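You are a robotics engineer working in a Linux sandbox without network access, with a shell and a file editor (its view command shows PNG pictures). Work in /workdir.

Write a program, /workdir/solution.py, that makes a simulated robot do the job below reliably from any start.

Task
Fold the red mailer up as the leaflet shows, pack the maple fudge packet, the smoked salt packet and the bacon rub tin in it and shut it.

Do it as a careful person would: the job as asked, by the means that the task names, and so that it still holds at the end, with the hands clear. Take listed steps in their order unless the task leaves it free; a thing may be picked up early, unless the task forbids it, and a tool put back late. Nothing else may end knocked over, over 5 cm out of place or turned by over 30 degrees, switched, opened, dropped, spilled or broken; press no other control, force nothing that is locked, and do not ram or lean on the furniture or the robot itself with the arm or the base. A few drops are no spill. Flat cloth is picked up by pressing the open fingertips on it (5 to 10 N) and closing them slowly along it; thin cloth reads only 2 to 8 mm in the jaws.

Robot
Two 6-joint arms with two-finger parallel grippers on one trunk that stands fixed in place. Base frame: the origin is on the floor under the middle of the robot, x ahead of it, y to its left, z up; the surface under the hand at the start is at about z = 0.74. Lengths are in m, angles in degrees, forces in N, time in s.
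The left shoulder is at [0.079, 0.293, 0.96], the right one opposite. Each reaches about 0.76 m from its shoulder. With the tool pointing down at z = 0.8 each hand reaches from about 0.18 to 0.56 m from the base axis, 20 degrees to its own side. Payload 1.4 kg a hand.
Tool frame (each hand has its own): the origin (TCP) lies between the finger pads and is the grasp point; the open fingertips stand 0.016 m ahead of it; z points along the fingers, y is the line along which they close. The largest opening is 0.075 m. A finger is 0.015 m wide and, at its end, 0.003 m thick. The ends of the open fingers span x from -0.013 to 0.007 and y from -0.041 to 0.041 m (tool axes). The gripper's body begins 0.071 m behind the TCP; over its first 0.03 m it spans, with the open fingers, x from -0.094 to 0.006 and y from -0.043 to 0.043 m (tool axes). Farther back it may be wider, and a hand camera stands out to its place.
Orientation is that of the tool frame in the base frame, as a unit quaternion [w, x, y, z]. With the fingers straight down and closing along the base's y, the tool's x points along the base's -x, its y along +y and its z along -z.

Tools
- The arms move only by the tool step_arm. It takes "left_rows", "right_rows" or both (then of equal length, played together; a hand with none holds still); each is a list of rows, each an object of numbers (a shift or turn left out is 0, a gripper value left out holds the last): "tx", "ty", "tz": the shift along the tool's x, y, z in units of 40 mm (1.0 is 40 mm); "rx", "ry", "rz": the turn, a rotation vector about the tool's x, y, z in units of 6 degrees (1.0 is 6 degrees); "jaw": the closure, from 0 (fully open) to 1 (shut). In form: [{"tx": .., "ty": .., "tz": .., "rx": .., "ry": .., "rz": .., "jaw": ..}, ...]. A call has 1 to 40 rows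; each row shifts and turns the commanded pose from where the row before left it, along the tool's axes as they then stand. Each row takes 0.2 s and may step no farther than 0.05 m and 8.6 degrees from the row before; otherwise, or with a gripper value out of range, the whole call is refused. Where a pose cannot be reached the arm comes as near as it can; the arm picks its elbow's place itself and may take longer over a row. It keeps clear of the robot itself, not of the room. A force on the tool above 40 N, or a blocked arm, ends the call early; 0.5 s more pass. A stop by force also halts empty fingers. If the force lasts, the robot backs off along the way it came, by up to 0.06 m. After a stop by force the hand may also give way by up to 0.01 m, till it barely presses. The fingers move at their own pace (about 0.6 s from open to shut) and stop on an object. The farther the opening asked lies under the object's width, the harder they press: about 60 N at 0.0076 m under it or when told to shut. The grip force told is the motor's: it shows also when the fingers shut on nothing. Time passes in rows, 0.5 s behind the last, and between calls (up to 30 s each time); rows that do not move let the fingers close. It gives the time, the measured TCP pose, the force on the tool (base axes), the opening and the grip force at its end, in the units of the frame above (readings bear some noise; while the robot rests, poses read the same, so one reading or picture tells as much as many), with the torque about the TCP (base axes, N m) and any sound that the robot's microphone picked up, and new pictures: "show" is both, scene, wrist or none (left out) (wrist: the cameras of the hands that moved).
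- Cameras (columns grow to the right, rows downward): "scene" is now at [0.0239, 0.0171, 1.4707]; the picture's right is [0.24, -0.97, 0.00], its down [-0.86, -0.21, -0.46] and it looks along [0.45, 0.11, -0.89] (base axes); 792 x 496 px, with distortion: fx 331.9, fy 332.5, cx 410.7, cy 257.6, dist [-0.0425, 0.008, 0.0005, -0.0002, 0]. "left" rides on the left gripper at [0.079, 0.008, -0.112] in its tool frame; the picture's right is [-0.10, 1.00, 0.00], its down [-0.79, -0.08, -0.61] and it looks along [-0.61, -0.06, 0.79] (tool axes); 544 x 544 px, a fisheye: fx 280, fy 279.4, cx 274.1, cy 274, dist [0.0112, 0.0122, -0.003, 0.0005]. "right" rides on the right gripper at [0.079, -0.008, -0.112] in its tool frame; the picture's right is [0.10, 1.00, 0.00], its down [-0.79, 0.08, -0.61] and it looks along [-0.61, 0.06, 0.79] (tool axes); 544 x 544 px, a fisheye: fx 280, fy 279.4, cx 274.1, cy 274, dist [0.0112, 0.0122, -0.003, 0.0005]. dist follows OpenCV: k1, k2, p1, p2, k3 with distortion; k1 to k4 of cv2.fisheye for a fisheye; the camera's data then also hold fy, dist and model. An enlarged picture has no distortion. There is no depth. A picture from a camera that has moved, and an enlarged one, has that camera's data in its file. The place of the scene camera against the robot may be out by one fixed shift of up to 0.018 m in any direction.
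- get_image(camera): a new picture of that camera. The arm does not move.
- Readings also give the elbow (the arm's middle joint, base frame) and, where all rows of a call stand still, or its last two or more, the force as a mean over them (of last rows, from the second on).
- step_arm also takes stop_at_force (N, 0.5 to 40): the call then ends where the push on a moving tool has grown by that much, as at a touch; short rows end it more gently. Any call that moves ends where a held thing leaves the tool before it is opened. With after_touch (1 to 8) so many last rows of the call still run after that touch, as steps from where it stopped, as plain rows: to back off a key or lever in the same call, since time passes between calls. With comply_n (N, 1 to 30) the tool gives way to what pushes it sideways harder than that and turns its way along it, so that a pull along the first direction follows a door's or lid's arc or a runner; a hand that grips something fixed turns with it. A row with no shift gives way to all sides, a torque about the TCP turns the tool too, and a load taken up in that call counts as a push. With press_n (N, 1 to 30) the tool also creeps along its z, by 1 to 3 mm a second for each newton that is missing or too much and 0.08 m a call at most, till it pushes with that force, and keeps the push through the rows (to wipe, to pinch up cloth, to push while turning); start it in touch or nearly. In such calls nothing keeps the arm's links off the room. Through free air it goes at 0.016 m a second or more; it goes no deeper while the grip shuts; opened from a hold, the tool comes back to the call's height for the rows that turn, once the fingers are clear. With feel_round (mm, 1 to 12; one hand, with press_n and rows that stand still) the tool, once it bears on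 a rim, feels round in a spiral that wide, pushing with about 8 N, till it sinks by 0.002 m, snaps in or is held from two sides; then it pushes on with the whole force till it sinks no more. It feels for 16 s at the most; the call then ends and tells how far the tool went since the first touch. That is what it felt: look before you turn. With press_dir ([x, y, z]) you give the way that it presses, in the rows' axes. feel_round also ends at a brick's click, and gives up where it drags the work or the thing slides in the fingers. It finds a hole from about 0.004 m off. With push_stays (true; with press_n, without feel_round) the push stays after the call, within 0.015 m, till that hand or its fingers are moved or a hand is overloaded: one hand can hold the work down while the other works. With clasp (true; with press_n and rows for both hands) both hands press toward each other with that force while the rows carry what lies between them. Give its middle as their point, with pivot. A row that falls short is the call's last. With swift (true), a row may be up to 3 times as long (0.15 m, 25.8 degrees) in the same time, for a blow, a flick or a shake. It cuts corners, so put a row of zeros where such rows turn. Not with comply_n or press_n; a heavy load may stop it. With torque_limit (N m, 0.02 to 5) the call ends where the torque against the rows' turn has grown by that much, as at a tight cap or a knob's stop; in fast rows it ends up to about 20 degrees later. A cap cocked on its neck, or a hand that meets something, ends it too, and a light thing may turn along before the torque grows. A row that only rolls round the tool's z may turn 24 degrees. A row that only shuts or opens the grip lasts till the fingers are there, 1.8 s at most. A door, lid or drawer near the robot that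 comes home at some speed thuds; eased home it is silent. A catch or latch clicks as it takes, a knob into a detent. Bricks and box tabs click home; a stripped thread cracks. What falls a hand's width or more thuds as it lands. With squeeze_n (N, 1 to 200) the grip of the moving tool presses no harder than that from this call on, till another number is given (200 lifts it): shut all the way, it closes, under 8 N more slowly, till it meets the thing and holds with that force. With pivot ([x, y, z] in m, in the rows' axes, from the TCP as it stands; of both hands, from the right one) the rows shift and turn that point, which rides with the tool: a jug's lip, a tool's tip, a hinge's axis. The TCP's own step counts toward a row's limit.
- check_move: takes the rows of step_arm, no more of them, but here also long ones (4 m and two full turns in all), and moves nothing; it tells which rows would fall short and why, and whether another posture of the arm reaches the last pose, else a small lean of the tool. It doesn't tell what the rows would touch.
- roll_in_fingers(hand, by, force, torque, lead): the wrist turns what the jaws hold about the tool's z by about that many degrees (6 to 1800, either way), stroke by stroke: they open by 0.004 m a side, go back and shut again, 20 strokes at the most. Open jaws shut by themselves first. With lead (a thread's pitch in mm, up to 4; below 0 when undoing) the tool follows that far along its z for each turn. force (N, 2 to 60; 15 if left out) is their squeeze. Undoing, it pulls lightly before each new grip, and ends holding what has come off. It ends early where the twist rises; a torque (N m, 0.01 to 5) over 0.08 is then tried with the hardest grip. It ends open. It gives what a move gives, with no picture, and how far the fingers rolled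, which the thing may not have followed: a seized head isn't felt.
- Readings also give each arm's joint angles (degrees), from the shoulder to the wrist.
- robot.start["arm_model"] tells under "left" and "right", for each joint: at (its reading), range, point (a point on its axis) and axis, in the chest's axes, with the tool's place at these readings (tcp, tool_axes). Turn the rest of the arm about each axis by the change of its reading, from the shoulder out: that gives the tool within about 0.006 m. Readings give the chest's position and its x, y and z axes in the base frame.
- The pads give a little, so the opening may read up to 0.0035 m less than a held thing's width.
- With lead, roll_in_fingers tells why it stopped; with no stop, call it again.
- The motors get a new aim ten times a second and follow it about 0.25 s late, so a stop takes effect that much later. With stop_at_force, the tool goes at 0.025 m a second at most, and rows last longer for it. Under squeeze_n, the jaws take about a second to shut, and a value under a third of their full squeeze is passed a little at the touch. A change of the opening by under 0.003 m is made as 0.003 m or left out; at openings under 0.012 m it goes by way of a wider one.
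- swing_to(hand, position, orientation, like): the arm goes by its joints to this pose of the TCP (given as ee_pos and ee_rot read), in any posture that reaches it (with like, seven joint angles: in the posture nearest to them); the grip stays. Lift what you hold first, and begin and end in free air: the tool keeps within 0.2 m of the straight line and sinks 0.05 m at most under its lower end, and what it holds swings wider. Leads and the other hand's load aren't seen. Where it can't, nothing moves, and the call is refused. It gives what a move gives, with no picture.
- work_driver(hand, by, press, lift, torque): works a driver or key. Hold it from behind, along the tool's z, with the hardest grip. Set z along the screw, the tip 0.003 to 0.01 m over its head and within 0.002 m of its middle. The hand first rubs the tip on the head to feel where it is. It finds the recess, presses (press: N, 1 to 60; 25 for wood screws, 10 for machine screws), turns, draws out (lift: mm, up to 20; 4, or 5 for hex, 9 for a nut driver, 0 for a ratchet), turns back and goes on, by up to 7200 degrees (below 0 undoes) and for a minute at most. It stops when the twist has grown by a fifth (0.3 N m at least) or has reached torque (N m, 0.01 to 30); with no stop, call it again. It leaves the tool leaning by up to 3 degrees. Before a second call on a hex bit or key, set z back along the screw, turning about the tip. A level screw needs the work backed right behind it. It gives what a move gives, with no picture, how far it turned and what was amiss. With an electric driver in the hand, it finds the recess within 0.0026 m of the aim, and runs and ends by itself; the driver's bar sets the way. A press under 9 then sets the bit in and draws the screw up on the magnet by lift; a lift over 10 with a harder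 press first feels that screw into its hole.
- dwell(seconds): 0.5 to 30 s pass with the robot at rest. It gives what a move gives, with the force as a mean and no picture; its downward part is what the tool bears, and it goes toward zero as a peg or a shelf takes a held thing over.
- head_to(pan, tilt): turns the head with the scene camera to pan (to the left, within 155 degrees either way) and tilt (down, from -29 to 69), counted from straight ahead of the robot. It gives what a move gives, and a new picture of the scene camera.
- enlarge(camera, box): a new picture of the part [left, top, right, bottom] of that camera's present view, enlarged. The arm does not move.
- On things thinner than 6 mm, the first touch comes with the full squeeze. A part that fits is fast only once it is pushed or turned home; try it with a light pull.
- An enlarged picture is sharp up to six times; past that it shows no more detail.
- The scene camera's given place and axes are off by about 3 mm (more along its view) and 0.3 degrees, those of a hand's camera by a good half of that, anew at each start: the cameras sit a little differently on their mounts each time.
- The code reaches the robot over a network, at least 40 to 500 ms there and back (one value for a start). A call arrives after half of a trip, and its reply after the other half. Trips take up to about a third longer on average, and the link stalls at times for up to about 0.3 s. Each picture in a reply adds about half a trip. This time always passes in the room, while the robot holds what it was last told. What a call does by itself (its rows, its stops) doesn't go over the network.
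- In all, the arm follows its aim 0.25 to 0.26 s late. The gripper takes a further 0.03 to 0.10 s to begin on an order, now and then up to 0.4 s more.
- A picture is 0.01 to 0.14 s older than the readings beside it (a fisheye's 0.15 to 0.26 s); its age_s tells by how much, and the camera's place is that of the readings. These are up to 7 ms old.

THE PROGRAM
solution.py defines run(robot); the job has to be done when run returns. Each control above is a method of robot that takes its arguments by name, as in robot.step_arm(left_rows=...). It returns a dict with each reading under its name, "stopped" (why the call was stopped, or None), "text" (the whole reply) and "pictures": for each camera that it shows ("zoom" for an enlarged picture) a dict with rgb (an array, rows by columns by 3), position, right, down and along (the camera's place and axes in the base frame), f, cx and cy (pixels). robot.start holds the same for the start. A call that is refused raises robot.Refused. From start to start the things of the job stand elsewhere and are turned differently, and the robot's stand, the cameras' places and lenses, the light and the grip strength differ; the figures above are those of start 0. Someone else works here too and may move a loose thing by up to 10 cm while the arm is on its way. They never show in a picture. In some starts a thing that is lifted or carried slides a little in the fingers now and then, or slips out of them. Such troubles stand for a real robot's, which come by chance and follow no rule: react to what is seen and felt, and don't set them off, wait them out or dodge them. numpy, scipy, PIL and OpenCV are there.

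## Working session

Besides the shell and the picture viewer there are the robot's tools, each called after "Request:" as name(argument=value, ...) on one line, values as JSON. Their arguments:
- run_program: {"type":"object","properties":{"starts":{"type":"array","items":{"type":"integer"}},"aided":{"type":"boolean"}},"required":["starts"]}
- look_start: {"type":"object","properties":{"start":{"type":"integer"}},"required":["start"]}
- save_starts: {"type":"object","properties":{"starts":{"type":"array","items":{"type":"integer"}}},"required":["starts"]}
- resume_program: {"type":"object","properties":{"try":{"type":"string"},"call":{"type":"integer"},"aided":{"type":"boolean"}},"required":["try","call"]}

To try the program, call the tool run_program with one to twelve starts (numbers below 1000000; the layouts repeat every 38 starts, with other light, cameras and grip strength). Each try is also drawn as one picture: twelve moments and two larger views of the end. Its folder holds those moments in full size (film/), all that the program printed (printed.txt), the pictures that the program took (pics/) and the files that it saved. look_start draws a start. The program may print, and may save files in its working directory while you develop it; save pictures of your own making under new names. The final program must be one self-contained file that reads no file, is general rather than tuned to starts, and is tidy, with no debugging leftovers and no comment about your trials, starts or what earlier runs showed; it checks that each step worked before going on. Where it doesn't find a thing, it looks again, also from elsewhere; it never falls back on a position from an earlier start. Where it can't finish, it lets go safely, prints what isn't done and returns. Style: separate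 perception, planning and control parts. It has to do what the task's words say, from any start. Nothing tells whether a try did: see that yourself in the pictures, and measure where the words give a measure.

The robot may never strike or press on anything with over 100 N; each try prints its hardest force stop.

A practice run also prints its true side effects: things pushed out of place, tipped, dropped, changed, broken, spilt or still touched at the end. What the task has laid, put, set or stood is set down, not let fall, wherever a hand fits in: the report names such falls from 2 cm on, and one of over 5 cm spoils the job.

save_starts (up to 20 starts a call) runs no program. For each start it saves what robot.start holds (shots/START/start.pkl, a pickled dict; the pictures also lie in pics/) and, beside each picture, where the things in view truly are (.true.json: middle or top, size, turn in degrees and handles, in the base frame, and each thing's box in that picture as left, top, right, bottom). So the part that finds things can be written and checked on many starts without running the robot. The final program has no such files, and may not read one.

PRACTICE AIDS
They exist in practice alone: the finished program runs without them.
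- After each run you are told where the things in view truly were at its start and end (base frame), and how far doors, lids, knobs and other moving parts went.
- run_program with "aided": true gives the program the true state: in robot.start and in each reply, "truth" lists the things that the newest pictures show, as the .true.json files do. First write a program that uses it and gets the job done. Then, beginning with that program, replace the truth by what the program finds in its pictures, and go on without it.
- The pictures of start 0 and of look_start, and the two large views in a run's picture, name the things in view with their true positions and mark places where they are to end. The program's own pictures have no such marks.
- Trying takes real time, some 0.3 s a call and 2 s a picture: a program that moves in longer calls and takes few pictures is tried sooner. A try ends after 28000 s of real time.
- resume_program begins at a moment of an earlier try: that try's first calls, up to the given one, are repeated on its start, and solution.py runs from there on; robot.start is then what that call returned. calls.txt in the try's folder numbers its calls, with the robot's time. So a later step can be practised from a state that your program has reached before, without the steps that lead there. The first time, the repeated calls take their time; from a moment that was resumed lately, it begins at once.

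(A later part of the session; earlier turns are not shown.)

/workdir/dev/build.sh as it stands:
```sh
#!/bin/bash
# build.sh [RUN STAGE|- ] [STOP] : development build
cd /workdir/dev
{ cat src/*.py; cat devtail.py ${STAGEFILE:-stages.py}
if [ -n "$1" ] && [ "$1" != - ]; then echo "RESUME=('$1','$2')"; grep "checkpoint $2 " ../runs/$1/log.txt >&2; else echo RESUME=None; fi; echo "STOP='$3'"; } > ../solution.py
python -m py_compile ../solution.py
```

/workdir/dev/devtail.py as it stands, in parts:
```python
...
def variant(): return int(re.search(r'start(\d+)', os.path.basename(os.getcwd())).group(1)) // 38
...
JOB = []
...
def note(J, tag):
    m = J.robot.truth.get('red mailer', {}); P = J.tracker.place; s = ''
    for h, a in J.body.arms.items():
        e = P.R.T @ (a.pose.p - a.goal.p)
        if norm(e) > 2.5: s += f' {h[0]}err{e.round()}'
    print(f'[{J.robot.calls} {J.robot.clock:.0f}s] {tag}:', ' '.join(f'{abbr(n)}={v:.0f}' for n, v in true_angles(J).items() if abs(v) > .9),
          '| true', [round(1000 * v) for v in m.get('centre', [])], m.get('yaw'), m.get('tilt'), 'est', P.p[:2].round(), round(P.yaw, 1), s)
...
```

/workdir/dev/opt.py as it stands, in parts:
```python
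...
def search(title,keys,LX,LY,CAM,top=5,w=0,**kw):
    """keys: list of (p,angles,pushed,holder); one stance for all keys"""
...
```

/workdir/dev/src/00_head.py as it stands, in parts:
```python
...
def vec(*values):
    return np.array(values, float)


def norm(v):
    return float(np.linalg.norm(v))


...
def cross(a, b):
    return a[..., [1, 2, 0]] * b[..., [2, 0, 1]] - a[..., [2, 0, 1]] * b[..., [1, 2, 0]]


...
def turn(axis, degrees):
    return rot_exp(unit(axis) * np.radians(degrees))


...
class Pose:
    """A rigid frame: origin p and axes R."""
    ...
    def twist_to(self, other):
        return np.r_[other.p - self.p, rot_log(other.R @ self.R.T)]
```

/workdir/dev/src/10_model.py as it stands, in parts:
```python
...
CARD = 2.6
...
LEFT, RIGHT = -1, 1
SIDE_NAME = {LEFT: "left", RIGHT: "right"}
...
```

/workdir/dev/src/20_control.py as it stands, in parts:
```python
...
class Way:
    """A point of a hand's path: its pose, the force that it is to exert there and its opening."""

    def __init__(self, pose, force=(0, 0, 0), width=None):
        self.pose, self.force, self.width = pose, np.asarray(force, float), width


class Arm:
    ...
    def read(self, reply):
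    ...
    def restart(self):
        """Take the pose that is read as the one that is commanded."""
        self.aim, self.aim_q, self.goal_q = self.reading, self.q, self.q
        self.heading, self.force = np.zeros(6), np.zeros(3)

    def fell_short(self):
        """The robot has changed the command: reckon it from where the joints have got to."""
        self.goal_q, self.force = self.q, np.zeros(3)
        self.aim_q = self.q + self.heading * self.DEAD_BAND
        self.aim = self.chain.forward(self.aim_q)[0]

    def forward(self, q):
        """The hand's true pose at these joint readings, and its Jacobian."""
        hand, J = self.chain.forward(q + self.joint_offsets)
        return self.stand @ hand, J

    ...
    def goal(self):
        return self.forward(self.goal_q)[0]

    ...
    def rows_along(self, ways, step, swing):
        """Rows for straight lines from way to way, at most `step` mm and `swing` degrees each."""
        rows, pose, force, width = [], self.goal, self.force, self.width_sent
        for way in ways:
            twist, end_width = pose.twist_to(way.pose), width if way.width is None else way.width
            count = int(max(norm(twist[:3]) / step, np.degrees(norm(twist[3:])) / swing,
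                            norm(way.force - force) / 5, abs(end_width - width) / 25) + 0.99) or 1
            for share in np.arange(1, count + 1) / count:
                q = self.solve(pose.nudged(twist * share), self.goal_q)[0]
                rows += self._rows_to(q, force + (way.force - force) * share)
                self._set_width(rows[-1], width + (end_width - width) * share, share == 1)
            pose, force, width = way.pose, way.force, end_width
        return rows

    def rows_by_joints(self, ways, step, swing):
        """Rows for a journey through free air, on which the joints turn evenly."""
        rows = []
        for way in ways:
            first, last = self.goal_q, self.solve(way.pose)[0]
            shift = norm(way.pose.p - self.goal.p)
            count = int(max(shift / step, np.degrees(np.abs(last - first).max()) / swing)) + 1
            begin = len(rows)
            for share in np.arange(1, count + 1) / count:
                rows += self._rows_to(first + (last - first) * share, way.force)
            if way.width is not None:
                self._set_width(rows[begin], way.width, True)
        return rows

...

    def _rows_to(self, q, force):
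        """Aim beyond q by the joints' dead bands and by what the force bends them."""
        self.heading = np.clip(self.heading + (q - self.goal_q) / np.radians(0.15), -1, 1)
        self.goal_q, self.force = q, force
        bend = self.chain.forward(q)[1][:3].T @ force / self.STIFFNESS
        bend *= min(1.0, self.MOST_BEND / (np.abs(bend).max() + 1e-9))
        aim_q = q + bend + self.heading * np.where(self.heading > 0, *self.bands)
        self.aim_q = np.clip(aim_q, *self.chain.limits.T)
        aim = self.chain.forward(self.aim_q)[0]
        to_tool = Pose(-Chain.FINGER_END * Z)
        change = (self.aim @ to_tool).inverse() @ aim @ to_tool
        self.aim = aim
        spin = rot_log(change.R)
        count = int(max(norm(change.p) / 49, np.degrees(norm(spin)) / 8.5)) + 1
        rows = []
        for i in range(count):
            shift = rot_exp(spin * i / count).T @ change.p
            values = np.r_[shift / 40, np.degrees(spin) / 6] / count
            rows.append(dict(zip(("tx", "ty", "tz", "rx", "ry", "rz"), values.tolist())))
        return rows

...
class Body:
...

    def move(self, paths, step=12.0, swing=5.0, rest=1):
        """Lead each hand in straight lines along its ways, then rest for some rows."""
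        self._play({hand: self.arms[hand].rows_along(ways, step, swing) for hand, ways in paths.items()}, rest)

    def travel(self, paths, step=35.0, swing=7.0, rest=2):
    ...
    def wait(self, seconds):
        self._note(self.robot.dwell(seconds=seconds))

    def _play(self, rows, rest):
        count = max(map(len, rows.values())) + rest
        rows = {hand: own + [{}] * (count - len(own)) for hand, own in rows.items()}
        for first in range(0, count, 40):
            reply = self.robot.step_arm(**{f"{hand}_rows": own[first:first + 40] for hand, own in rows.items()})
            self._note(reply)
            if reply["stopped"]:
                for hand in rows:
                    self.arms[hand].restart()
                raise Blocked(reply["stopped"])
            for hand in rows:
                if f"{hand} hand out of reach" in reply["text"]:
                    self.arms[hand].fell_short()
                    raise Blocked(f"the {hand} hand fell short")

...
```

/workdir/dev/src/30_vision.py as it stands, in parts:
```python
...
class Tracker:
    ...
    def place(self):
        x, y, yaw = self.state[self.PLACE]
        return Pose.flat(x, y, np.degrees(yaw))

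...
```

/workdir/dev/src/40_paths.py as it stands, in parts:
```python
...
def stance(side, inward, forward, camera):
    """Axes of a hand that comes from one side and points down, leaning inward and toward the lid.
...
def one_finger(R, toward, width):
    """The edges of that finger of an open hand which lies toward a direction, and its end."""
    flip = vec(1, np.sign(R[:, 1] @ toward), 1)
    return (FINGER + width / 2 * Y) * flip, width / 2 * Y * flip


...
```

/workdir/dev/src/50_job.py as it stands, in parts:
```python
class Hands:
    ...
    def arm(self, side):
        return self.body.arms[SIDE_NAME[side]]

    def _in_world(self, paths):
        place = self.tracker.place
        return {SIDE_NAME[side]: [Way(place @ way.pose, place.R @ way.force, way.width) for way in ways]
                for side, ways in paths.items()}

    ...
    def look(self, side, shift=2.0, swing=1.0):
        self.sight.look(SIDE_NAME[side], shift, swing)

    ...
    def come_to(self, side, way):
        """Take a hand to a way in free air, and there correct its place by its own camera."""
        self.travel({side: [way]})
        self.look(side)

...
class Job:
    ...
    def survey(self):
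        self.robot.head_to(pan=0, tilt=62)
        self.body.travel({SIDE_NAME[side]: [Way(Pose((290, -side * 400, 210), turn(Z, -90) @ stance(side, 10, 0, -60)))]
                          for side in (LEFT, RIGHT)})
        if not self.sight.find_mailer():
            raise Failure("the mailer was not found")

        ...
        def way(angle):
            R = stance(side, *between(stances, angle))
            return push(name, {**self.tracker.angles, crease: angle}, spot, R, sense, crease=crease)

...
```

```bash
cd /workdir/dev; python3 - <<'E'
import re
p='src/20_control.py'; s=open(p).read()
s=s.replace('''    """A point of a hand's path: its pose, the force that it is to exert there and its opening."""

    def __init__(self, pose, force=(0, 0, 0), width=None):
        self.pose, self.force, self.width = pose, np.asarray(force, float), width
''','''    """A point of a hand's path: its pose, its opening, and the force and torque that it is to exert."""

    def __init__(self, pose, force=(0, 0, 0), width=None, torque=(0, 0, 0)):
        self.pose, self.width = pose, width
        self.force, self.torque = np.asarray(force, float), np.asarray(torque, float)

    @property
    def load(self):
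        return np.r_[self.force, self.torque]

    def seen_from(self, frame):
        """The same way, given in the frame in which `frame` places this one's."""
        return Way(frame @ self.pose, frame.R @ self.force, self.width, frame.R @ self.torque)
''')
s=s.replace("self.heading, self.force = np.zeros(6), np.zeros(3)","self.heading, self.load = np.zeros(6), np.zeros(6)")
s=s.replace("self.goal_q, self.force = self.q, np.zeros(3)","self.goal_q, self.load = self.q, np.zeros(6)")
s=s.replace("rows, pose, force, width = [], self.goal, self.force, self.width_sent","rows, pose, load, width = [], self.goal, self.load, self.width_sent")
s=s.replace("norm(way.force - force) / 5,","norm(way.force - load[:3]) / 5,")
s=s.replace("rows += self._rows_to(q, force + (way.force - force) * share)","rows += self._rows_to(q, load + (way.load - load) * share)")
s=s.replace("pose, force, width = way.pose, way.force, end_width","pose, load, width = way.pose, way.load, end_width")
s=s.replace("rows += self._rows_to(first + (last - first) * share, way.force)","rows += self._rows_to(first + (last - first) * share, way.load)")
s=s.replace("def _rows_to(self, q, force):","def _rows_to(self, q, load):").replace("by what the force bends them","by what the load bends them")
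s=s.replace("self.goal_q, self.force = q, force\n        bend = self.chain.forward(q)[1][:3].T @ force / self.STIFFNESS","self.goal_q, self.load = q, load\n        bend = self.chain.forward(q)[1].T @ load / self.STIFFNESS")
s=s.replace('''    def move(self, paths, step=12.0, swing=5.0, rest=1):
        """Lead each hand in straight lines along its ways, then rest for some rows."""
        self._play({hand: self.arms[hand].rows_along(ways, step, swing) for hand, ways in paths.items()}, rest)
''','''    def move(self, paths, step=12.0, swing=5.0, rest=1, **options):
        """Lead each hand in straight lines along its ways, then rest for some rows."""
        rows = {hand: self.arms[hand].rows_along(ways, step, swing) for hand, ways in paths.items()}
        self._play(rows, rest, **options)
''')
s=s.replace("def _play(self, rows, rest):","def _play(self, rows, rest, **options):")
s=s.replace('''reply = self.robot.step_arm(**{f"{hand}_rows": own[first:first + 40] for hand, own in rows.items()})''','''reply = self.robot.step_arm(**{f"{hand}_rows": own[first:first + 40] for hand, own in rows.items()},
                                        **options)''')
open(p,'w').write(s)
p='src/50_job.py'; s=open(p).read()
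s=s.replace('''        place = self.tracker.place
        return {SIDE_NAME[side]: [Way(place @ way.pose, place.R @ way.force, way.width) for way in ways]
                for side, ways in paths.items()}''','''        return {SIDE_NAME[side]: [way.seen_from(self.tracker.place) for way in ways] for side, ways in paths.items()}''')
open(p,'w').write(s)
E
cat > x4.py <<'E'
def lagof(a):
    return f'w {a.width:.1f} joints {np.degrees(a.aim_q-a.q)} F {a.sensed_force} rot {J0().tracker.place.R.T@np.degrees(a.goal.twist_to(a.pose)[3:])}'
def J0(): return JOB[0]
CFG={1:(LEFT,-70,0,-1),29:(RIGHT,30,20,1),7:(RIGHT,70,0,1),13:(LEFT,-70,0,-1),34:(LEFT,-70,20,-1),17:(RIGHT,-70,35,1)}
def layout(): return int(re.search(r'start(\d+)', os.path.basename(os.getcwd())).group(1)) % 38
def at(th,w,down=0,Fa=0,L=0,z=0,dy=0,width=None):
    side,x0,phi,cam=CFG[layout()]
    R0=turn(X,np.degrees(CARD/w))@stance(cam,phi,0,0); M=turn(-X,th); R=M@R0
    e1=one_finger(R0,Y,w); low=(e1[0]@R0.T)[:,2].min()-(R0@e1[1])[2]
    tip=vec(x0,-119+w+dy,CARD-low+z); p=tip-R@e1[1]; r=tip-p
    F1=vec(0,Fa,-down); F2=M@vec(0,0,L)
    return Way(Pose(p,R),F1+F2,width,cross(r,F1)+cross(-r,F2))
def s_near(J):
    J.survey(); H=J.hands; side=CFG[layout()][0]
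    H.come_to(side,at(0,75,z=90,dy=-5,width=75)); H.move(side,[at(0,75,z=25,dy=-5)],rest=2); H.look(side); J.sight.look('scene'); H.look(side)
def s_bite(J):
    H=J.hands; side=CFG[layout()][0]; a=H.arm(side); S,Fa,down=[(13,5,22),(18,8,24),(10,4,20)][variant()]
    H.move(side,[at(0,75,z=6,dy=-5),at(0,75,dy=-5),at(0,75,dy=-5,down=down,L=-2)],step=6,rest=2); J.note('pressed'); print('   ',lagof(a))
    H.move(side,[at(0,70,down=down,L=-1,Fa=Fa,width=60)],rest=4,squeeze_n=S); J.note('squeezed'); print('   ',lagof(a))
    for ths in ((.5,1,1.5,2,3,4,6),(8,10,12,15),(18,21,24,27),(30,35,40)):
        H.move(side,[at(th,70,down=down,Fa=Fa*(1-th/40),L=np.interp(th,[0,3],[0,5.5])) for th in ths]); J.note('up'); print('   ',lagof(a))
    J.body.wait(5); J.note('held')
    H.move(side,[at(th,70,down=10,width=75) for th in (35,25,15,5,0)]); J.note('back'); print('   ',lagof(a))
STAGES=[s_near,s_bite]
E
STAGEFILE=x4.py ./build.sh - -
```

```text
(no output)
```

Request:
run_program(starts=[1,39,7,45], aided=true)

```text
start 1: the program ran to its end; ended at 33 s after 18 calls; force stops 0; side effects: gift box is still touched; picture: runs/028_start1/film.png
truly, at the start (base frame, m): red mailer middle [0.36, 0.038, 0.741], turned -75.0 degrees; maple fudge packet middle [0.561, 0.239, 0.749], turned -19.0 degrees; red mailer inside top [0.364, 0.039, 0.743], turned -75.0 degrees; smoked salt packet middle [0.3, 0.344, 0.749], turned -52.0 degrees; bacon rub tin middle [0.504, -0.29, 0.749], turned -123.0 degrees; red mailer right front ear middle [0.307, -0.1, 0.741], turned to -0.0 degrees (shut 90.0, open 0.0); red mailer left inner wall middle [0.309, 0.23, 0.741], turned to 0.0 degrees (shut 90.0, open 0.0); red mailer left wall top middle [0.318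, 0.197, 0.741], turned to 0.0 degrees (shut 90.0, open 0.0); red mailer left outer wall middle [0.327, 0.164, 0.741], turned to -0.0 degrees (shut 90.0, open 0.0); red mailer right outer wall middle [0.394, -0.088, 0.741], turned to -0.0 degrees (shut 90.0, open 0.0); red mailer right wall top middle [0.403, -0.121, 0.741], turned to 0.0 degrees (shut 90.0, open 0.0); red mailer left back ear middle [0.413, 0.176, 0.741], turned to 0.0 degrees (shut 90.0, open 0.0); red mailer right inner wall middle [0.411, -0.155, 0.741], turned to 0.0 degrees (shut 90.0, open 0.0); red mailer front wall middle [0.276, 0.015, 0.741], turned to 0.0 degrees (shut 90.0, open 0.0); red mailer left front ear middle [0.246, 0.132, 0.741], turned to -0.0 degrees (shut 90.0, open 0.0); red mailer right back ear middle [0.475, -0.056, 0.741], turned to 0.0 degrees (shut 90.0, open 0.0)
truly, at the end (base frame, m): red mailer middle [0.361, 0.038, 0.742], turned -75.0 degrees; maple fudge packet middle [0.561, 0.239, 0.749], turned -19.0 degrees; red mailer inside top [0.365, 0.039, 0.743], turned -75.0 degrees; smoked salt packet middle [0.3, 0.344, 0.749], turned -52.0 degrees; bacon rub tin middle [0.504, -0.29, 0.749], turned -123.0 degrees; red mailer left front ear middle [0.247, 0.132, 0.746], turned to 0.0 degrees (shut 90.0, open 0.0); red mailer front wall middle [0.276, 0.015, 0.746], turned to 7.9 degrees (shut 90.0, open 0.0); red mailer left outer wall middle [0.328, 0.163, 0.742], turned to 0.1 degrees (shut 90.0, open 0.0); red mailer left wall top middle [0.319, 0.197, 0.742], turned to -0.0 degrees (shut 90.0, open 0.0); red mailer left inner wall middle [0.31, 0.23, 0.742], turned to -0.0 degrees (shut 90.0, open 0.0); red mailer left back ear middle [0.414, 0.176, 0.742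], turned to 0.0 degrees (shut 90.0, open 0.0); red mailer right front ear middle [0.308, -0.1, 0.746], turned to -0.0 degrees (shut 90.0, open 0.0); red mailer back wall middle [0.446, 0.06, 0.742], turned to -0.1 degrees (shut 90.0, open 0.0); red mailer right outer wall middle [0.394, -0.088, 0.742], turned to 0.2 degrees (shut 90.0, open 0.0); red mailer right wall top middle [0.403, -0.122, 0.742], turned to -0.0 degrees (shut 90.0, open 0.0); red mailer right back ear middle [0.475, -0.056, 0.742], turned to -0.0 degrees (shut 90.0, open 0.0)
truly, parts that move: red mailer right front ear turns from 90 (shut) to 0 (open) degrees: -0 at the start, -0 to -0 on the way, -0 at the end; red mailer left inner wall turns from 90 (shut) to 0 (open) degrees: 0 at the start, 0 to 0 on the way, -0 at the end; red mailer left wall top turns from 90 (shut) to 0 (open) degrees: 0 at the start, 0 to 0 on the way, -0 at the end; red mailer left outer wall turns from 90 (shut) to 0 (open) degrees: -0 at the start, -0 to 0.1 on the way, 0.1 at the end; red mailer right outer wall turns from 90 (shut) to 0 (open) degrees: -0 at the start, -0 to 0.2 on the way, 0.2 at the end; red mailer right wall top turns from 90 (shut) to 0 (open) degrees: 0 at the start, 0 to 0 on the way, -0 at the end; red mailer left back ear turns from 90 (shut) to 0 (open) degrees: 0 at the start, 0 to 0 on the way, 0 at the end; red mailer right inner wall turns from 90 (shut) to 0 (open) degrees: 0 at the start, 0 to 0 on the way, 0 at the end

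start 39: the program ran to its end; ended at 36 s after 18 calls; force stops 0; side effects: gift box is still touched; gift box front is still touched; picture: runs/028_start39/film.png
truly, at the start (base frame, m): red mailer middle [0.36, 0.038, 0.741], turned -75.0 degrees; maple fudge packet middle [0.561, 0.24, 0.749], turned -19.0 degrees; red mailer inside top [0.364, 0.039, 0.743], turned -75.0 degrees; smoked salt packet middle [0.3, 0.344, 0.749], turned -52.0 degrees; bacon rub tin middle [0.504, -0.29, 0.749], turned -123.0 degrees; red mailer right front ear middle [0.307, -0.1, 0.741], turned to -0.0 degrees (shut 90.0, open 0.0); red mailer right outer wall middle [0.394, -0.088, 0.741], turned to -0.0 degrees (shut 90.0, open 0.0); red mailer right wall top middle [0.403, -0.121, 0.741], turned to 0.0 degrees (shut 90.0, open 0.0); red mailer right inner wall middle [0.412, -0.154, 0.741], turned to 0.0 degrees (shut 90.0, open 0.0); red mailer front wall middle [0.275, 0.016, 0.741], turned to 0.0 degrees (shut 90.0, open 0.0); red mailer left outer wall middle [0.327, 0.164, 0.741], turned to -0.0 degrees (shut 90.0, open 0.0); red mailer left wall top middle [0.318, 0.197, 0.741], turned to 0.0 degrees (shut 90.0, open 0.0); red mailer left front ear middle [0.246, 0.132, 0.741], turned to -0.0 degrees (shut 90.0, open 0.0); red mailer left inner wall middle [0.309, 0.231, 0.741], turned to 0.0 degrees (shut 90.0, open 0.0); red mailer right back ear middle [0.475, -0.056, 0.741], turned to 0.0 degrees (shut 90.0, open 0.0); red mailer left back ear middle [0.413, 0.176, 0.741], turned to 0.0 degrees (shut 90.0, open 0.0)
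truly, at the end (base frame, m): red mailer middle [0.362, 0.038, 0.742], turned -75.0 degrees; maple fudge packet middle [0.561, 0.24, 0.749], turned -19.0 degrees; red mailer inside top [0.365, 0.039, 0.743], turned -75.0 degrees; smoked salt packet middle [0.3, 0.344, 0.749], turned -52.0 degrees; bacon rub tin middle [0.504, -0.29, 0.749], turned -123.0 degrees; red mailer left front ear middle [0.248, 0.132, 0.749], turned to 0.0 degrees (shut 90.0, open 0.0); red mailer front wall middle [0.278, 0.016, 0.749], turned to 14.2 degrees (shut 90.0, open 0.0); red mailer left outer wall middle [0.328, 0.164, 0.742], turned to 0.3 degrees (shut 90.0, open 0.0); red mailer left wall top middle [0.319, 0.197, 0.742], turned to -0.0 degrees (shut 90.0, open 0.0); red mailer left inner wall middle [0.311, 0.23, 0.742], turned to -0.0 degrees (shut 90.0, open 0.0); red mailer left back ear middle [0.415, 0.176, 0.742], turned to 0.0 degrees (shut 90.0, open 0.0); red mailer right front ear middle [0.309, -0.1, 0.749], turned to 0.0 degrees (shut 90.0, open 0.0); red mailer back wall middle [0.447, 0.06, 0.742], turned to -0.1 degrees (shut 90.0, open 0.0); red mailer right outer wall middle [0.395, -0.088, 0.742], turned to 0.3 degrees (shut 90.0, open 0.0); red mailer right wall top middle [0.404, -0.121, 0.742], turned to -0.0 degrees (shut 90.0, open 0.0); red mailer right back ear middle [0.476, -0.056, 0.742], turned to -0.0 degrees (shut 90.0, open 0.0)
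truly, parts that move: red mailer right front ear turns from 90 (shut) to 0 (open) degrees: -0 at the start, -0 to -0 on the way, 0 at the end; red mailer right outer wall turns from 90 (shut) to 0 (open) degrees: -0 at the start, -0 to 0.3 on the way, 0.3 at the end; red mailer right wall top turns from 90 (shut) to 0 (open) degrees: 0 at the start, 0 to 0 on the way, -0 at the end; red mailer right inner wall turns from 90 (shut) to 0 (open) degrees: 0 at the start, 0 to 0 on the way, 0 at the end; red mailer front wall turns from 90 (shut) to 0 (open) degrees: 0 at the start, 0 to 29.5 on the way, 14.2 at the end; red mailer left outer wall turns from 90 (shut) to 0 (open) degrees: -0 at the start, -0 to 0.3 on the way, 0.3 at the end; red mailer left wall top turns from 90 (shut) to 0 (open) degrees: 0 at the start, 0 to 0 on the way, -0 at the end; red mailer left front ear turns from 90 (shut) to 0 (open) degrees: -0 at the start, -0 to -0 on the way, 0 at the end

start 7: the program ran to its end; ended at 21 s after 12 calls; force stops 0; side effects: none; picture: runs/028_start7/film.png
truly, at the start (base frame, m): red mailer middle [0.418, 0.057, 0.741], turned -155.0 degrees; maple fudge packet middle [0.381, 0.289, 0.749], turned 1.0 degrees; red mailer inside top [0.42, 0.053, 0.743], turned -155.0 degrees; smoked salt packet middle [0.568, 0.286, 0.749], turned 110.0 degrees; bacon rub tin middle [0.342, -0.228, 0.749], turned -18.0 degrees; red mailer right inner wall middle [0.237, -0.026, 0.741], turned to -0.0 degrees (shut 90.0, open 0.0); red mailer right wall top middle [0.269, -0.012, 0.741], turned to -0.0 degrees (shut 90.0, open 0.0); red mailer right outer wall middle [0.3, 0.003, 0.741], turned to -0.0 degrees (shut 90.0, open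 0.0); red mailer right back ear middle [0.345, -0.072, 0.741], turned to 0.0 degrees (shut 90.0, open 0.0); red mailer right front ear middle [0.273, 0.086, 0.741], turned to -0.0 degrees (shut 90.0, open 0.0); red mailer front wall middle [0.382, 0.137, 0.741], turned to 0.0 degrees (shut 90.0, open 0.0); red mailer right lid wing middle [0.391, -0.148, 0.741], turned to 0.0 degrees (shut 90.0, open 0.0); red mailer back wall middle [0.455, -0.023, 0.741], turned to -0.0 degrees (shut 90.0, open 0.0); red mailer left front ear middle [0.492, 0.186, 0.741], turned to -0.0 degrees (shut 90.0, open 0.0); red mailer lid middle [0.491, -0.102, 0.741], turned to -0.0 degrees (shut 90.0, open 0.0); red mailer left outer wall middle [0.537, 0.111, 0.741], turned to -0.0 degrees (shut 90.0, open 0.0)
truly, at the end (base frame, m): red mailer middle [0.418, 0.057, 0.742], turned -155.0 degrees; maple fudge packet middle [0.381, 0.289, 0.749], turned 1.0 degrees; red mailer inside top [0.42, 0.053, 0.743], turned -155.0 degrees; smoked salt packet middle [0.568, 0.286, 0.749], turned 110.0 degrees; bacon rub tin middle [0.342, -0.228, 0.749], turned -18.0 degrees; red mailer right front ear middle [0.273, 0.086, 0.742], turned to 0.1 degrees (shut 90.0, open 0.0); red mailer front wall middle [0.382, 0.136, 0.741], turned to 0.0 degrees (shut 90.0, open 0.0); red mailer right outer wall middle [0.3, 0.003, 0.742], turned to 0.0 degrees (shut 90.0, open 0.0); red mailer right wall top middle [0.268, -0.012, 0.742], turned to -0.0 degrees (shut 90.0, open 0.0); red mailer right inner wall middle [0.237, -0.026, 0.742], turned to -0.0 degrees (shut 90.0, open 0.0); red mailer right back ear middle [0.345, -0.072, 0.742], turned to 0.0 degrees (shut 90.0, open 0.0); red mailer back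 wall middle [0.455, -0.023, 0.742], turned to -0.0 degrees (shut 90.0, open 0.0); red mailer left front ear middle [0.491, 0.185, 0.742], turned to -0.0 degrees (shut 90.0, open 0.0); red mailer left outer wall middle [0.536, 0.111, 0.742], turned to 0.0 degrees (shut 90.0, open 0.0); red mailer left wall top middle [0.568, 0.125, 0.742], turned to -0.0 degrees (shut 90.0, open 0.0); red mailer left back ear middle [0.563, 0.028, 0.742], turned to 0.0 degrees (shut 90.0, open 0.0)
truly, parts that move: red mailer right inner wall turns from 90 (shut) to 0 (open) degrees: -0 at the start, -0 to -0 on the way, -0 at the end; red mailer right wall top turns from 90 (shut) to 0 (open) degrees: -0 at the start, -0 to -0 on the way, -0 at the end; red mailer right outer wall turns from 90 (shut) to 0 (open) degrees: -0 at the start, -0 to -0 on the way, 0 at the end; red mailer right back ear turns from 90 (shut) to 0 (open) degrees: 0 at the start, 0 to 0 on the way, 0 at the end; red mailer right front ear turns from 90 (shut) to 0 (open) degrees: -0 at the start, -0 to 0.1 on the way, 0.1 at the end; red mailer front wall turns from 90 (shut) to 0 (open) degrees: 0 at the start, 0 to 0 on the way, 0 at the end; red mailer right lid wing turns from 90 (shut) to 0 (open) degrees: 0 at the start, 0 to 0 on the way, 0 at the end; red mailer back wall turns from 90 (shut) to 0 (open) degrees: -0 at the start, -0 to -0 on the way, -0 at the end

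start 45: the program ran to its end; ended at 28 s after 14 calls; force stops 0; side effects: gift box is still touched; gift box front is still touched; picture: runs/028_start45/film.png
truly, at the start (base frame, m): red mailer middle [0.418, 0.057, 0.741], turned -155.0 degrees; maple fudge packet middle [0.381, 0.289, 0.749], turned 1.0 degrees; red mailer inside top [0.42, 0.053, 0.743], turned -155.0 degrees; smoked salt packet middle [0.569, 0.286, 0.749], turned 109.0 degrees; bacon rub tin middle [0.342, -0.228, 0.749], turned -18.0 degrees; red mailer right inner wall middle [0.237, -0.026, 0.741], turned to -0.0 degrees (shut 90.0, open 0.0); red mailer right wall top middle [0.269, -0.012, 0.741], turned to -0.0 degrees (shut 90.0, open 0.0); red mailer right outer wall middle [0.3, 0.003, 0.741], turned to -0.0 degrees (shut 90.0, open 0.0); red mailer right back ear middle [0.345, -0.072, 0.741], turned to 0.0 degrees (shut 90.0, open 0.0); red mailer right front ear middle [0.273, 0.086, 0.741], turned to -0.0 degrees (shut 90.0, open 0.0); red mailer right lid wing middle [0.391, -0.148, 0.741], turned to 0.0 degrees (shut 90.0, open 0.0); red mailer front wall middle [0.382, 0.136, 0.741], turned to 0.0 degrees (shut 90.0, open 0.0); red mailer back wall middle [0.455, -0.024, 0.741], turned to -0.0 degrees (shut 90.0, open 0.0); red mailer lid middle [0.491, -0.102, 0.741], turned to -0.0 degrees (shut 90.0, open 0.0); red mailer left front ear middle [0.492, 0.185, 0.741], turned to -0.0 degrees (shut 90.0, open 0.0); red mailer tuck flap middle [0.525, -0.177, 0.741], turned to -0.0 degrees (shut 90.0, open 0.0)
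truly, at the end (base frame, m): red mailer middle [0.419, 0.056, 0.742], turned -155.0 degrees; maple fudge packet middle [0.381, 0.289, 0.749], turned 1.0 degrees; red mailer inside top [0.42, 0.053, 0.743], turned -155.0 degrees; smoked salt packet middle [0.569, 0.286, 0.749], turned 109.0 degrees; bacon rub tin middle [0.342, -0.228, 0.749], turned -18.0 degrees; red mailer right front ear middle [0.274, 0.085, 0.742], turned to 0.1 degrees (shut 90.0, open 0.0); red mailer front wall middle [0.382, 0.136, 0.742], turned to -0.3 degrees (shut 90.0, open 0.0); red mailer right outer wall middle [0.301, 0.002, 0.742], turned to 0.0 degrees (shut 90.0, open 0.0); red mailer right wall top middle [0.269, -0.012, 0.742], turned to -0.0 degrees (shut 90.0, open 0.0); red mailer right inner wall middle [0.238, -0.027, 0.742], turned to -0.0 degrees (shut 90.0, open 0.0); red mailer right back ear middle [0.346, -0.072, 0.742], turned to 0.0 degrees (shut 90.0, open 0.0); red mailer left front ear middle [0.492, 0.185, 0.742], turned to -0.0 degrees (shut 90.0, open 0.0); red mailer back wall middle [0.455, -0.024, 0.742], turned to 0.1 degrees (shut 90.0, open 0.0); red mailer left outer wall middle [0.537, 0.111, 0.742], turned to -0.0 degrees (shut 90.0, open 0.0); red mailer left wall top middle [0.569, 0.125, 0.742], turned to -0.0 degrees (shut 90.0, open 0.0); red mailer left back ear middle [0.564, 0.028, 0.742], turned to 0.0 degrees (shut 90.0, open 0.0)
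truly, parts that move: red mailer right inner wall turns from 90 (shut) to 0 (open) degrees: -0 at the start, -0 to -0 on the way, -0 at the end; red mailer right wall top turns from 90 (shut) to 0 (open) degrees: -0 at the start, -0 to -0 on the way, -0 at the end; red mailer right outer wall turns from 90 (shut) to 0 (open) degrees: -0 at the start, -0 to 0.1 on the way, 0 at the end; red mailer right back ear turns from 90 (shut) to 0 (open) degrees: 0 at the start, 0 to 0 on the way, 0 at the end; red mailer right front ear turns from 90 (shut) to 0 (open) degrees: -0 at the start, -0 to 0.1 on the way, 0.1 at the end; red mailer right lid wing turns from 90 (shut) to 0 (open) degrees: 0 at the start, 0 to 0 on the way, 0 at the end; red mailer front wall turns from 90 (shut) to 0 (open) degrees: 0 at the start, -0.6 to 5.9 on the way, -0.3 at the end; red mailer back wall turns from 90 (shut) to 0 (open) degrees: -0 at the start, -0 to 0.1 on the way, 0.1 at the end
```

```bash
cd /workdir; tail -n 40 runs/028*/log.txt | cut -c1-220
```

```text
==> runs/028_start1/log.txt <==
=== checkpoint s_near call 10
[11 16s] pressed:  | true [360, 38, 741] -75.0 0 est [369.  36.] -75.3  lerr[-4. -4.  1.] rerr[-1. -3.  1.]
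    w 75.0 joints [-0.4  6.2  2.8 -6.7 -6.8 -1. ] F [-2.6 -0.1 30.2] rot [-0.7  0.5 -0.2]
[12 17s] squeezed:  | true [359, 38, 742] -75.0 0 est [369.  36.] -75.3  lerr[-1. -1.  2.] rerr[-1. -3.  1.]
    w 65.7 joints [-1.3  5.4  1.5 -9.8 -1.6 -1.9] F [-7.1 -0.9 27. ] rot [-0.5  0.5 -0.4]
[13 19s] up: fw=6 | true [360, 38, 742] -75.0 0 est [369.  36.] -75.3  lerr[-1. -1.  2.] rerr[-1. -3.  1.]
    w 65.5 joints [-1.4  4.3  0.4 -6.9 -1.8 -2.3] F [-8.3  0.6 17.7] rot [-0.1  0.7 -0.6]
[14 21s] up: fw=16 | true [360, 38, 741] -75.0 0 est [369.  36.] -75.3  lerr[-1. -0.  2.] rerr[-1. -3.  1.]
    w 65.1 joints [-1.3  4.7 -0.3 -8.   0.  -2.8] F [-9.3  0.6 20.7] rot [ 0.3  0.2 -0.5]
[15 23s] up: fw=8 | true [361, 38, 742] -75.0 0 est [369.  36.] -75.3  rerr[-1. -3.  1.]
    w 60.7 joints [ -1.    4.2   0.4 -11.6   2.2  -3. ] F [-7.6  1.2 18.7] rot [-0.1  0.3 -0.6]
[16 24s] up: fw=8 | true [361, 38, 742] -75.0 0 est [369.  36.] -75.3  rerr[-1. -3.  1.]
    w 60.5 joints [ -0.7   4.3  -0.4 -12.9   3.2  -4.1] F [-7.5  0.9 17.8] rot [0.1 0.1 0.3]
[17 30s] held: fw=8 | true [361, 38, 742] -75.0 0 est [369.  36.] -75.3  rerr[-1. -3.  1.]
[18 33s] back: fw=8 | true [361, 38, 742] -75.0 0 est [369.  36.] -75.3  lerr[-1. -8.  4.] rerr[-2. -4.  1.]
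    w 74.8 joints [-0.1  1.7  1.4 -3.8 -0.5  0.5] F [ 1.6 -3.5 10.1] rot [-1.6 -0.3 -0.2]
=== checkpoint s_bite call 18
[18 33s] end: fw=8 | true [361, 38, 742] -75.0 0 est [369.  36.] -75.3  lerr[-1. -8.  4.] rerr[-2. -4.  1.]

==> runs/028_start39/log.txt <==
=== checkpoint s_near call 10
[11 18s] pressed:  | true [360, 38, 741] -75.0 0 est [368.  39.] -75.3  lerr[-6. -5. -1.]
    w 75.0 joints [-0.4  6.4  2.7 -7.  -7.4 -1.1] F [-2.5 -0.4 31.2] rot [-1.1  1.1 -0.1]
[12 20s] squeezed:  | true [359, 38, 742] -75.0 0 est [368.  39.] -75.3 
    w 66.6 joints [ -2.    5.9   1.2 -11.5   0.3  -3. ] F [-11.6  -0.6  28.6] rot [-0.1  0.6 -0.3]
[13 22s] up: fw=7 | true [359, 38, 741] -75.0 0 est [368.  39.] -75.3 
    w 66.3 joints [-2.   4.8  0.1 -8.7  0.1 -3.2] F [-12.2  -0.2  22.6] rot [ 0.1  0.6 -0.6]
[14 24s] up: fw=17 | true [359, 38, 741] -75.0 0 est [368.  39.] -75.3 
    w 66.0 joints [ -1.8   4.8   0.3 -10.6   1.4  -3.4] F [-11.3  -0.4  22.3] rot [ 0.1  0.6 -0.8]
[15 26s] up: fw=30 | true [359, 38, 741] -75.0 0 est [368.  39.] -75.3 
    w 64.5 joints [ -1.6   5.2  -0.  -13.1   2.9  -3.9] F [-8.5  0.2 22.5] rot [ 0.2  0.3 -0.8]
[16 27s] up: fw=14 | true [362, 38, 742] -75.0 0 est [368.  39.] -75.3 
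    w 58.8 joints [ -0.7   4.4  -0.1 -13.2   3.4  -4. ] F [-7.5  1.6 18.1] rot [-0.4  0.1  0.2]
[17 33s] held: fw=14 | true [362, 38, 742] -75.0 0 est [368.  39.] -75.3 
[18 36s] back: fw=14 | true [362, 38, 742] -75.0 0 est [368.  39.] -75.3  lerr[-1. -9.  4.]
    w 74.7 joints [ 0.   1.6  1.4 -4.4  0.1  0.5] F [ 1.1 -4.2 11.1] rot [-2.4  0.   0. ]
=== checkpoint s_bite call 18
[18 36s] end: fw=14 | true [362, 38, 742] -75.0 0 est [368.  39.] -75.3  lerr[-1. -9.  4.]

==> runs/028_start45/log.txt <==
   MISS right 4 [339. 117.   7.] [53. 81. 22. 81. 91. 31.]
   MISS right 7 [339. 117.   1.] [53. 88. 10. 86. 91. 31.]
   MISS right 5 [339. 117.   1.] [53. 87. 12. 86. 91. 31.]
   MISS right 3 [339. 117.   1.] [53. 79. 29. 78. 91. 31.]
   MISS right 7 [339. 117.   1.] [53. 88. 10. 86. 91. 31.]
   MISS right 5 [339. 117.   1.] [53. 87. 12. 86. 91. 31.]
   MISS right 3 [339. 117.   1.] [53. 79. 29. 78. 91. 31.]
   MISS right 7 [339. 117.   1.] [53. 88. 10. 86. 91. 31.]
[11 21s] pressed:  | true [418, 57, 742] -155.0 0 est [438.  66.] -156.0  lerr[ 1. -2. -4.]
    w 75.2 joints [-0.4 11.6 -0.7 -8.6 -1.7  0.2] F [-0.8  0.8 28.6] rot [ 0.1 -0.3  0.1]
   MISS right 8 [340. 114.   1.] [53. 87. 12. 86. 91. 31.]
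[12 23s] squeezed:  | true [419, 57, 742] -155.0 0 est [438.  66.] -156.0  lerr[ 1. -2. -4.] rerr[-1.  6. -2.]
    w 62.8 joints [-2.5  7.6  3.2 -4.3  4.8 -2. ] F [-5.2  3.3 21.3] rot [1.4 0.2 0.1]
   MISS right 4 [340. 114.   2.] [53. 88.  9. 86. 90. 30.]
   MISS right 6 [340. 114.   2.] [53. 87. 12. 86. 89. 30.]
   MISS right 17 [340. 114.   5.] [51. 86. 12. 86. 86. 29.]
[13 25s] up: fw=6 | true [419, 57, 742] -155.0 0 est [438.  66.] -156.0  lerr[ 1. -2. -5.] rerr[-5.  3. -2.]
    w 62.8 joints [-2.   7.2 -0.2 -0.9  4.1 -3.1] F [-3.9  5.  15.6] rot [ 0.1  0.9 -0.1]
   MISS right 3 [340. 114.   6.] [51. 94.  4. 86. 84. 28.]
   MISS right 53 [340. 114.   7.] [50. 90.  4. 86. 82. 27.]
   MISS right 17 [340. 114.   9.] [50. 87. 12. 86. 80. 27.]
   MISS right 8 [340. 114.  10.] [49. 98.  4. 86. 77. 26.]
   STOPPED 14 stopped in row 7 (right hand): the arm was blocked (hand on something outside); the commanded pose is now the measured one
Traceback (most recent call last):
  File "solution.py", line 1171, in run
    f(J); checkpoint(J, f.__name__)
    ~^^^
  File "solution.py", line 1195, in s_bite
    H.move(side,[at(th,70,down=down,Fa=Fa*(1-th/40),L=np.interp(th,[0,3],[0,5.5])) for th in ths]); J.note('up'); print('   ',lagof(a))
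    ~~~~~~^^^^^^^^^^^^^^^^^^^^^^^^^^^^^^^^^^^^^^^^^^^^^^^^^^^^^^^^^^^^^^^^^^^^^^^^^^^^^^^^^^^^^^^^
  File "solution.py", line 965, in move
    self.body.move(self._in_world({side: ways}), **pace)
    ~~~~~~~~~~~~~~^^^^^^^^^^^^^^^^^^^^^^^^^^^^^^^^^^^^^^
  File "solution.py", line 443, in move
    self._play(rows, rest, **options)
    ~~~~~~~~~~^^^^^^^^^^^^^^^^^^^^^^^
  File "solution.py", line 465, in _play
    raise Blocked(reply["stopped"])
<run_path>.Blocked: stopped in row 7 (right hand): the arm was blocked (hand on something outside); the commanded pose is now the measured one
[14 28s] end:  | true [419, 56, 742] -155.0 0 est [438.  66.] -156.0  lerr[ 2. -2. -4.]

==> runs/028_start7/log.txt <==
   MISS right 5 [322. 115.  91.] [56. 73. 20. 86. 92. 31.]
=== checkpoint s_near call 10
[11 18s] pressed:  | true [418, 57, 741] -155.0 0 est [427.  67.] -155.3  lerr[ 2.  1. -6.] rerr[ 9.  3. -3.]
    w 74.7 joints [  0.4   8.    6.3 -14.2   0.8   0.5] F [-0.9 -1.7 28.2] rot [-1.3 -3.2  0.5]
   STOPPED 12 stopped in row 6 (right hand): the arm was blocked (hand on something outside); the commanded pose is now the measured one
Traceback (most recent call last):
  File "solution.py", line 1171, in run
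    f(J); checkpoint(J, f.__name__)
    ~^^^
  File "solution.py", line 1193, in s_bite
    H.move(side,[at(0,70,down=down,L=-1,Fa=Fa,width=60)],rest=4,squeeze_n=S); J.note('squeezed'); print('   ',lagof(a))
    ~~~~~~^^^^^^^^^^^^^^^^^^^^^^^^^^^^^^^^^^^^^^^^^^^^^^^^^^^^^^^^^^^^^^^^^^
  File "solution.py", line 965, in move
    self.body.move(self._in_world({side: ways}), **pace)
    ~~~~~~~~~~~~~~^^^^^^^^^^^^^^^^^^^^^^^^^^^^^^^^^^^^^^
  File "solution.py", line 443, in move
    self._play(rows, rest, **options)
    ~~~~~~~~~~^^^^^^^^^^^^^^^^^^^^^^^
  File "solution.py", line 465, in _play
    raise Blocked(reply["stopped"])
<run_path>.Blocked: stopped in row 6 (right hand): the arm was blocked (hand on something outside); the commanded pose is now the measured one
[12 21s] end:  | true [418, 57, 742] -155.0 0 est [427.  67.] -155.3  lerr[ 2.  0. -5.]
```

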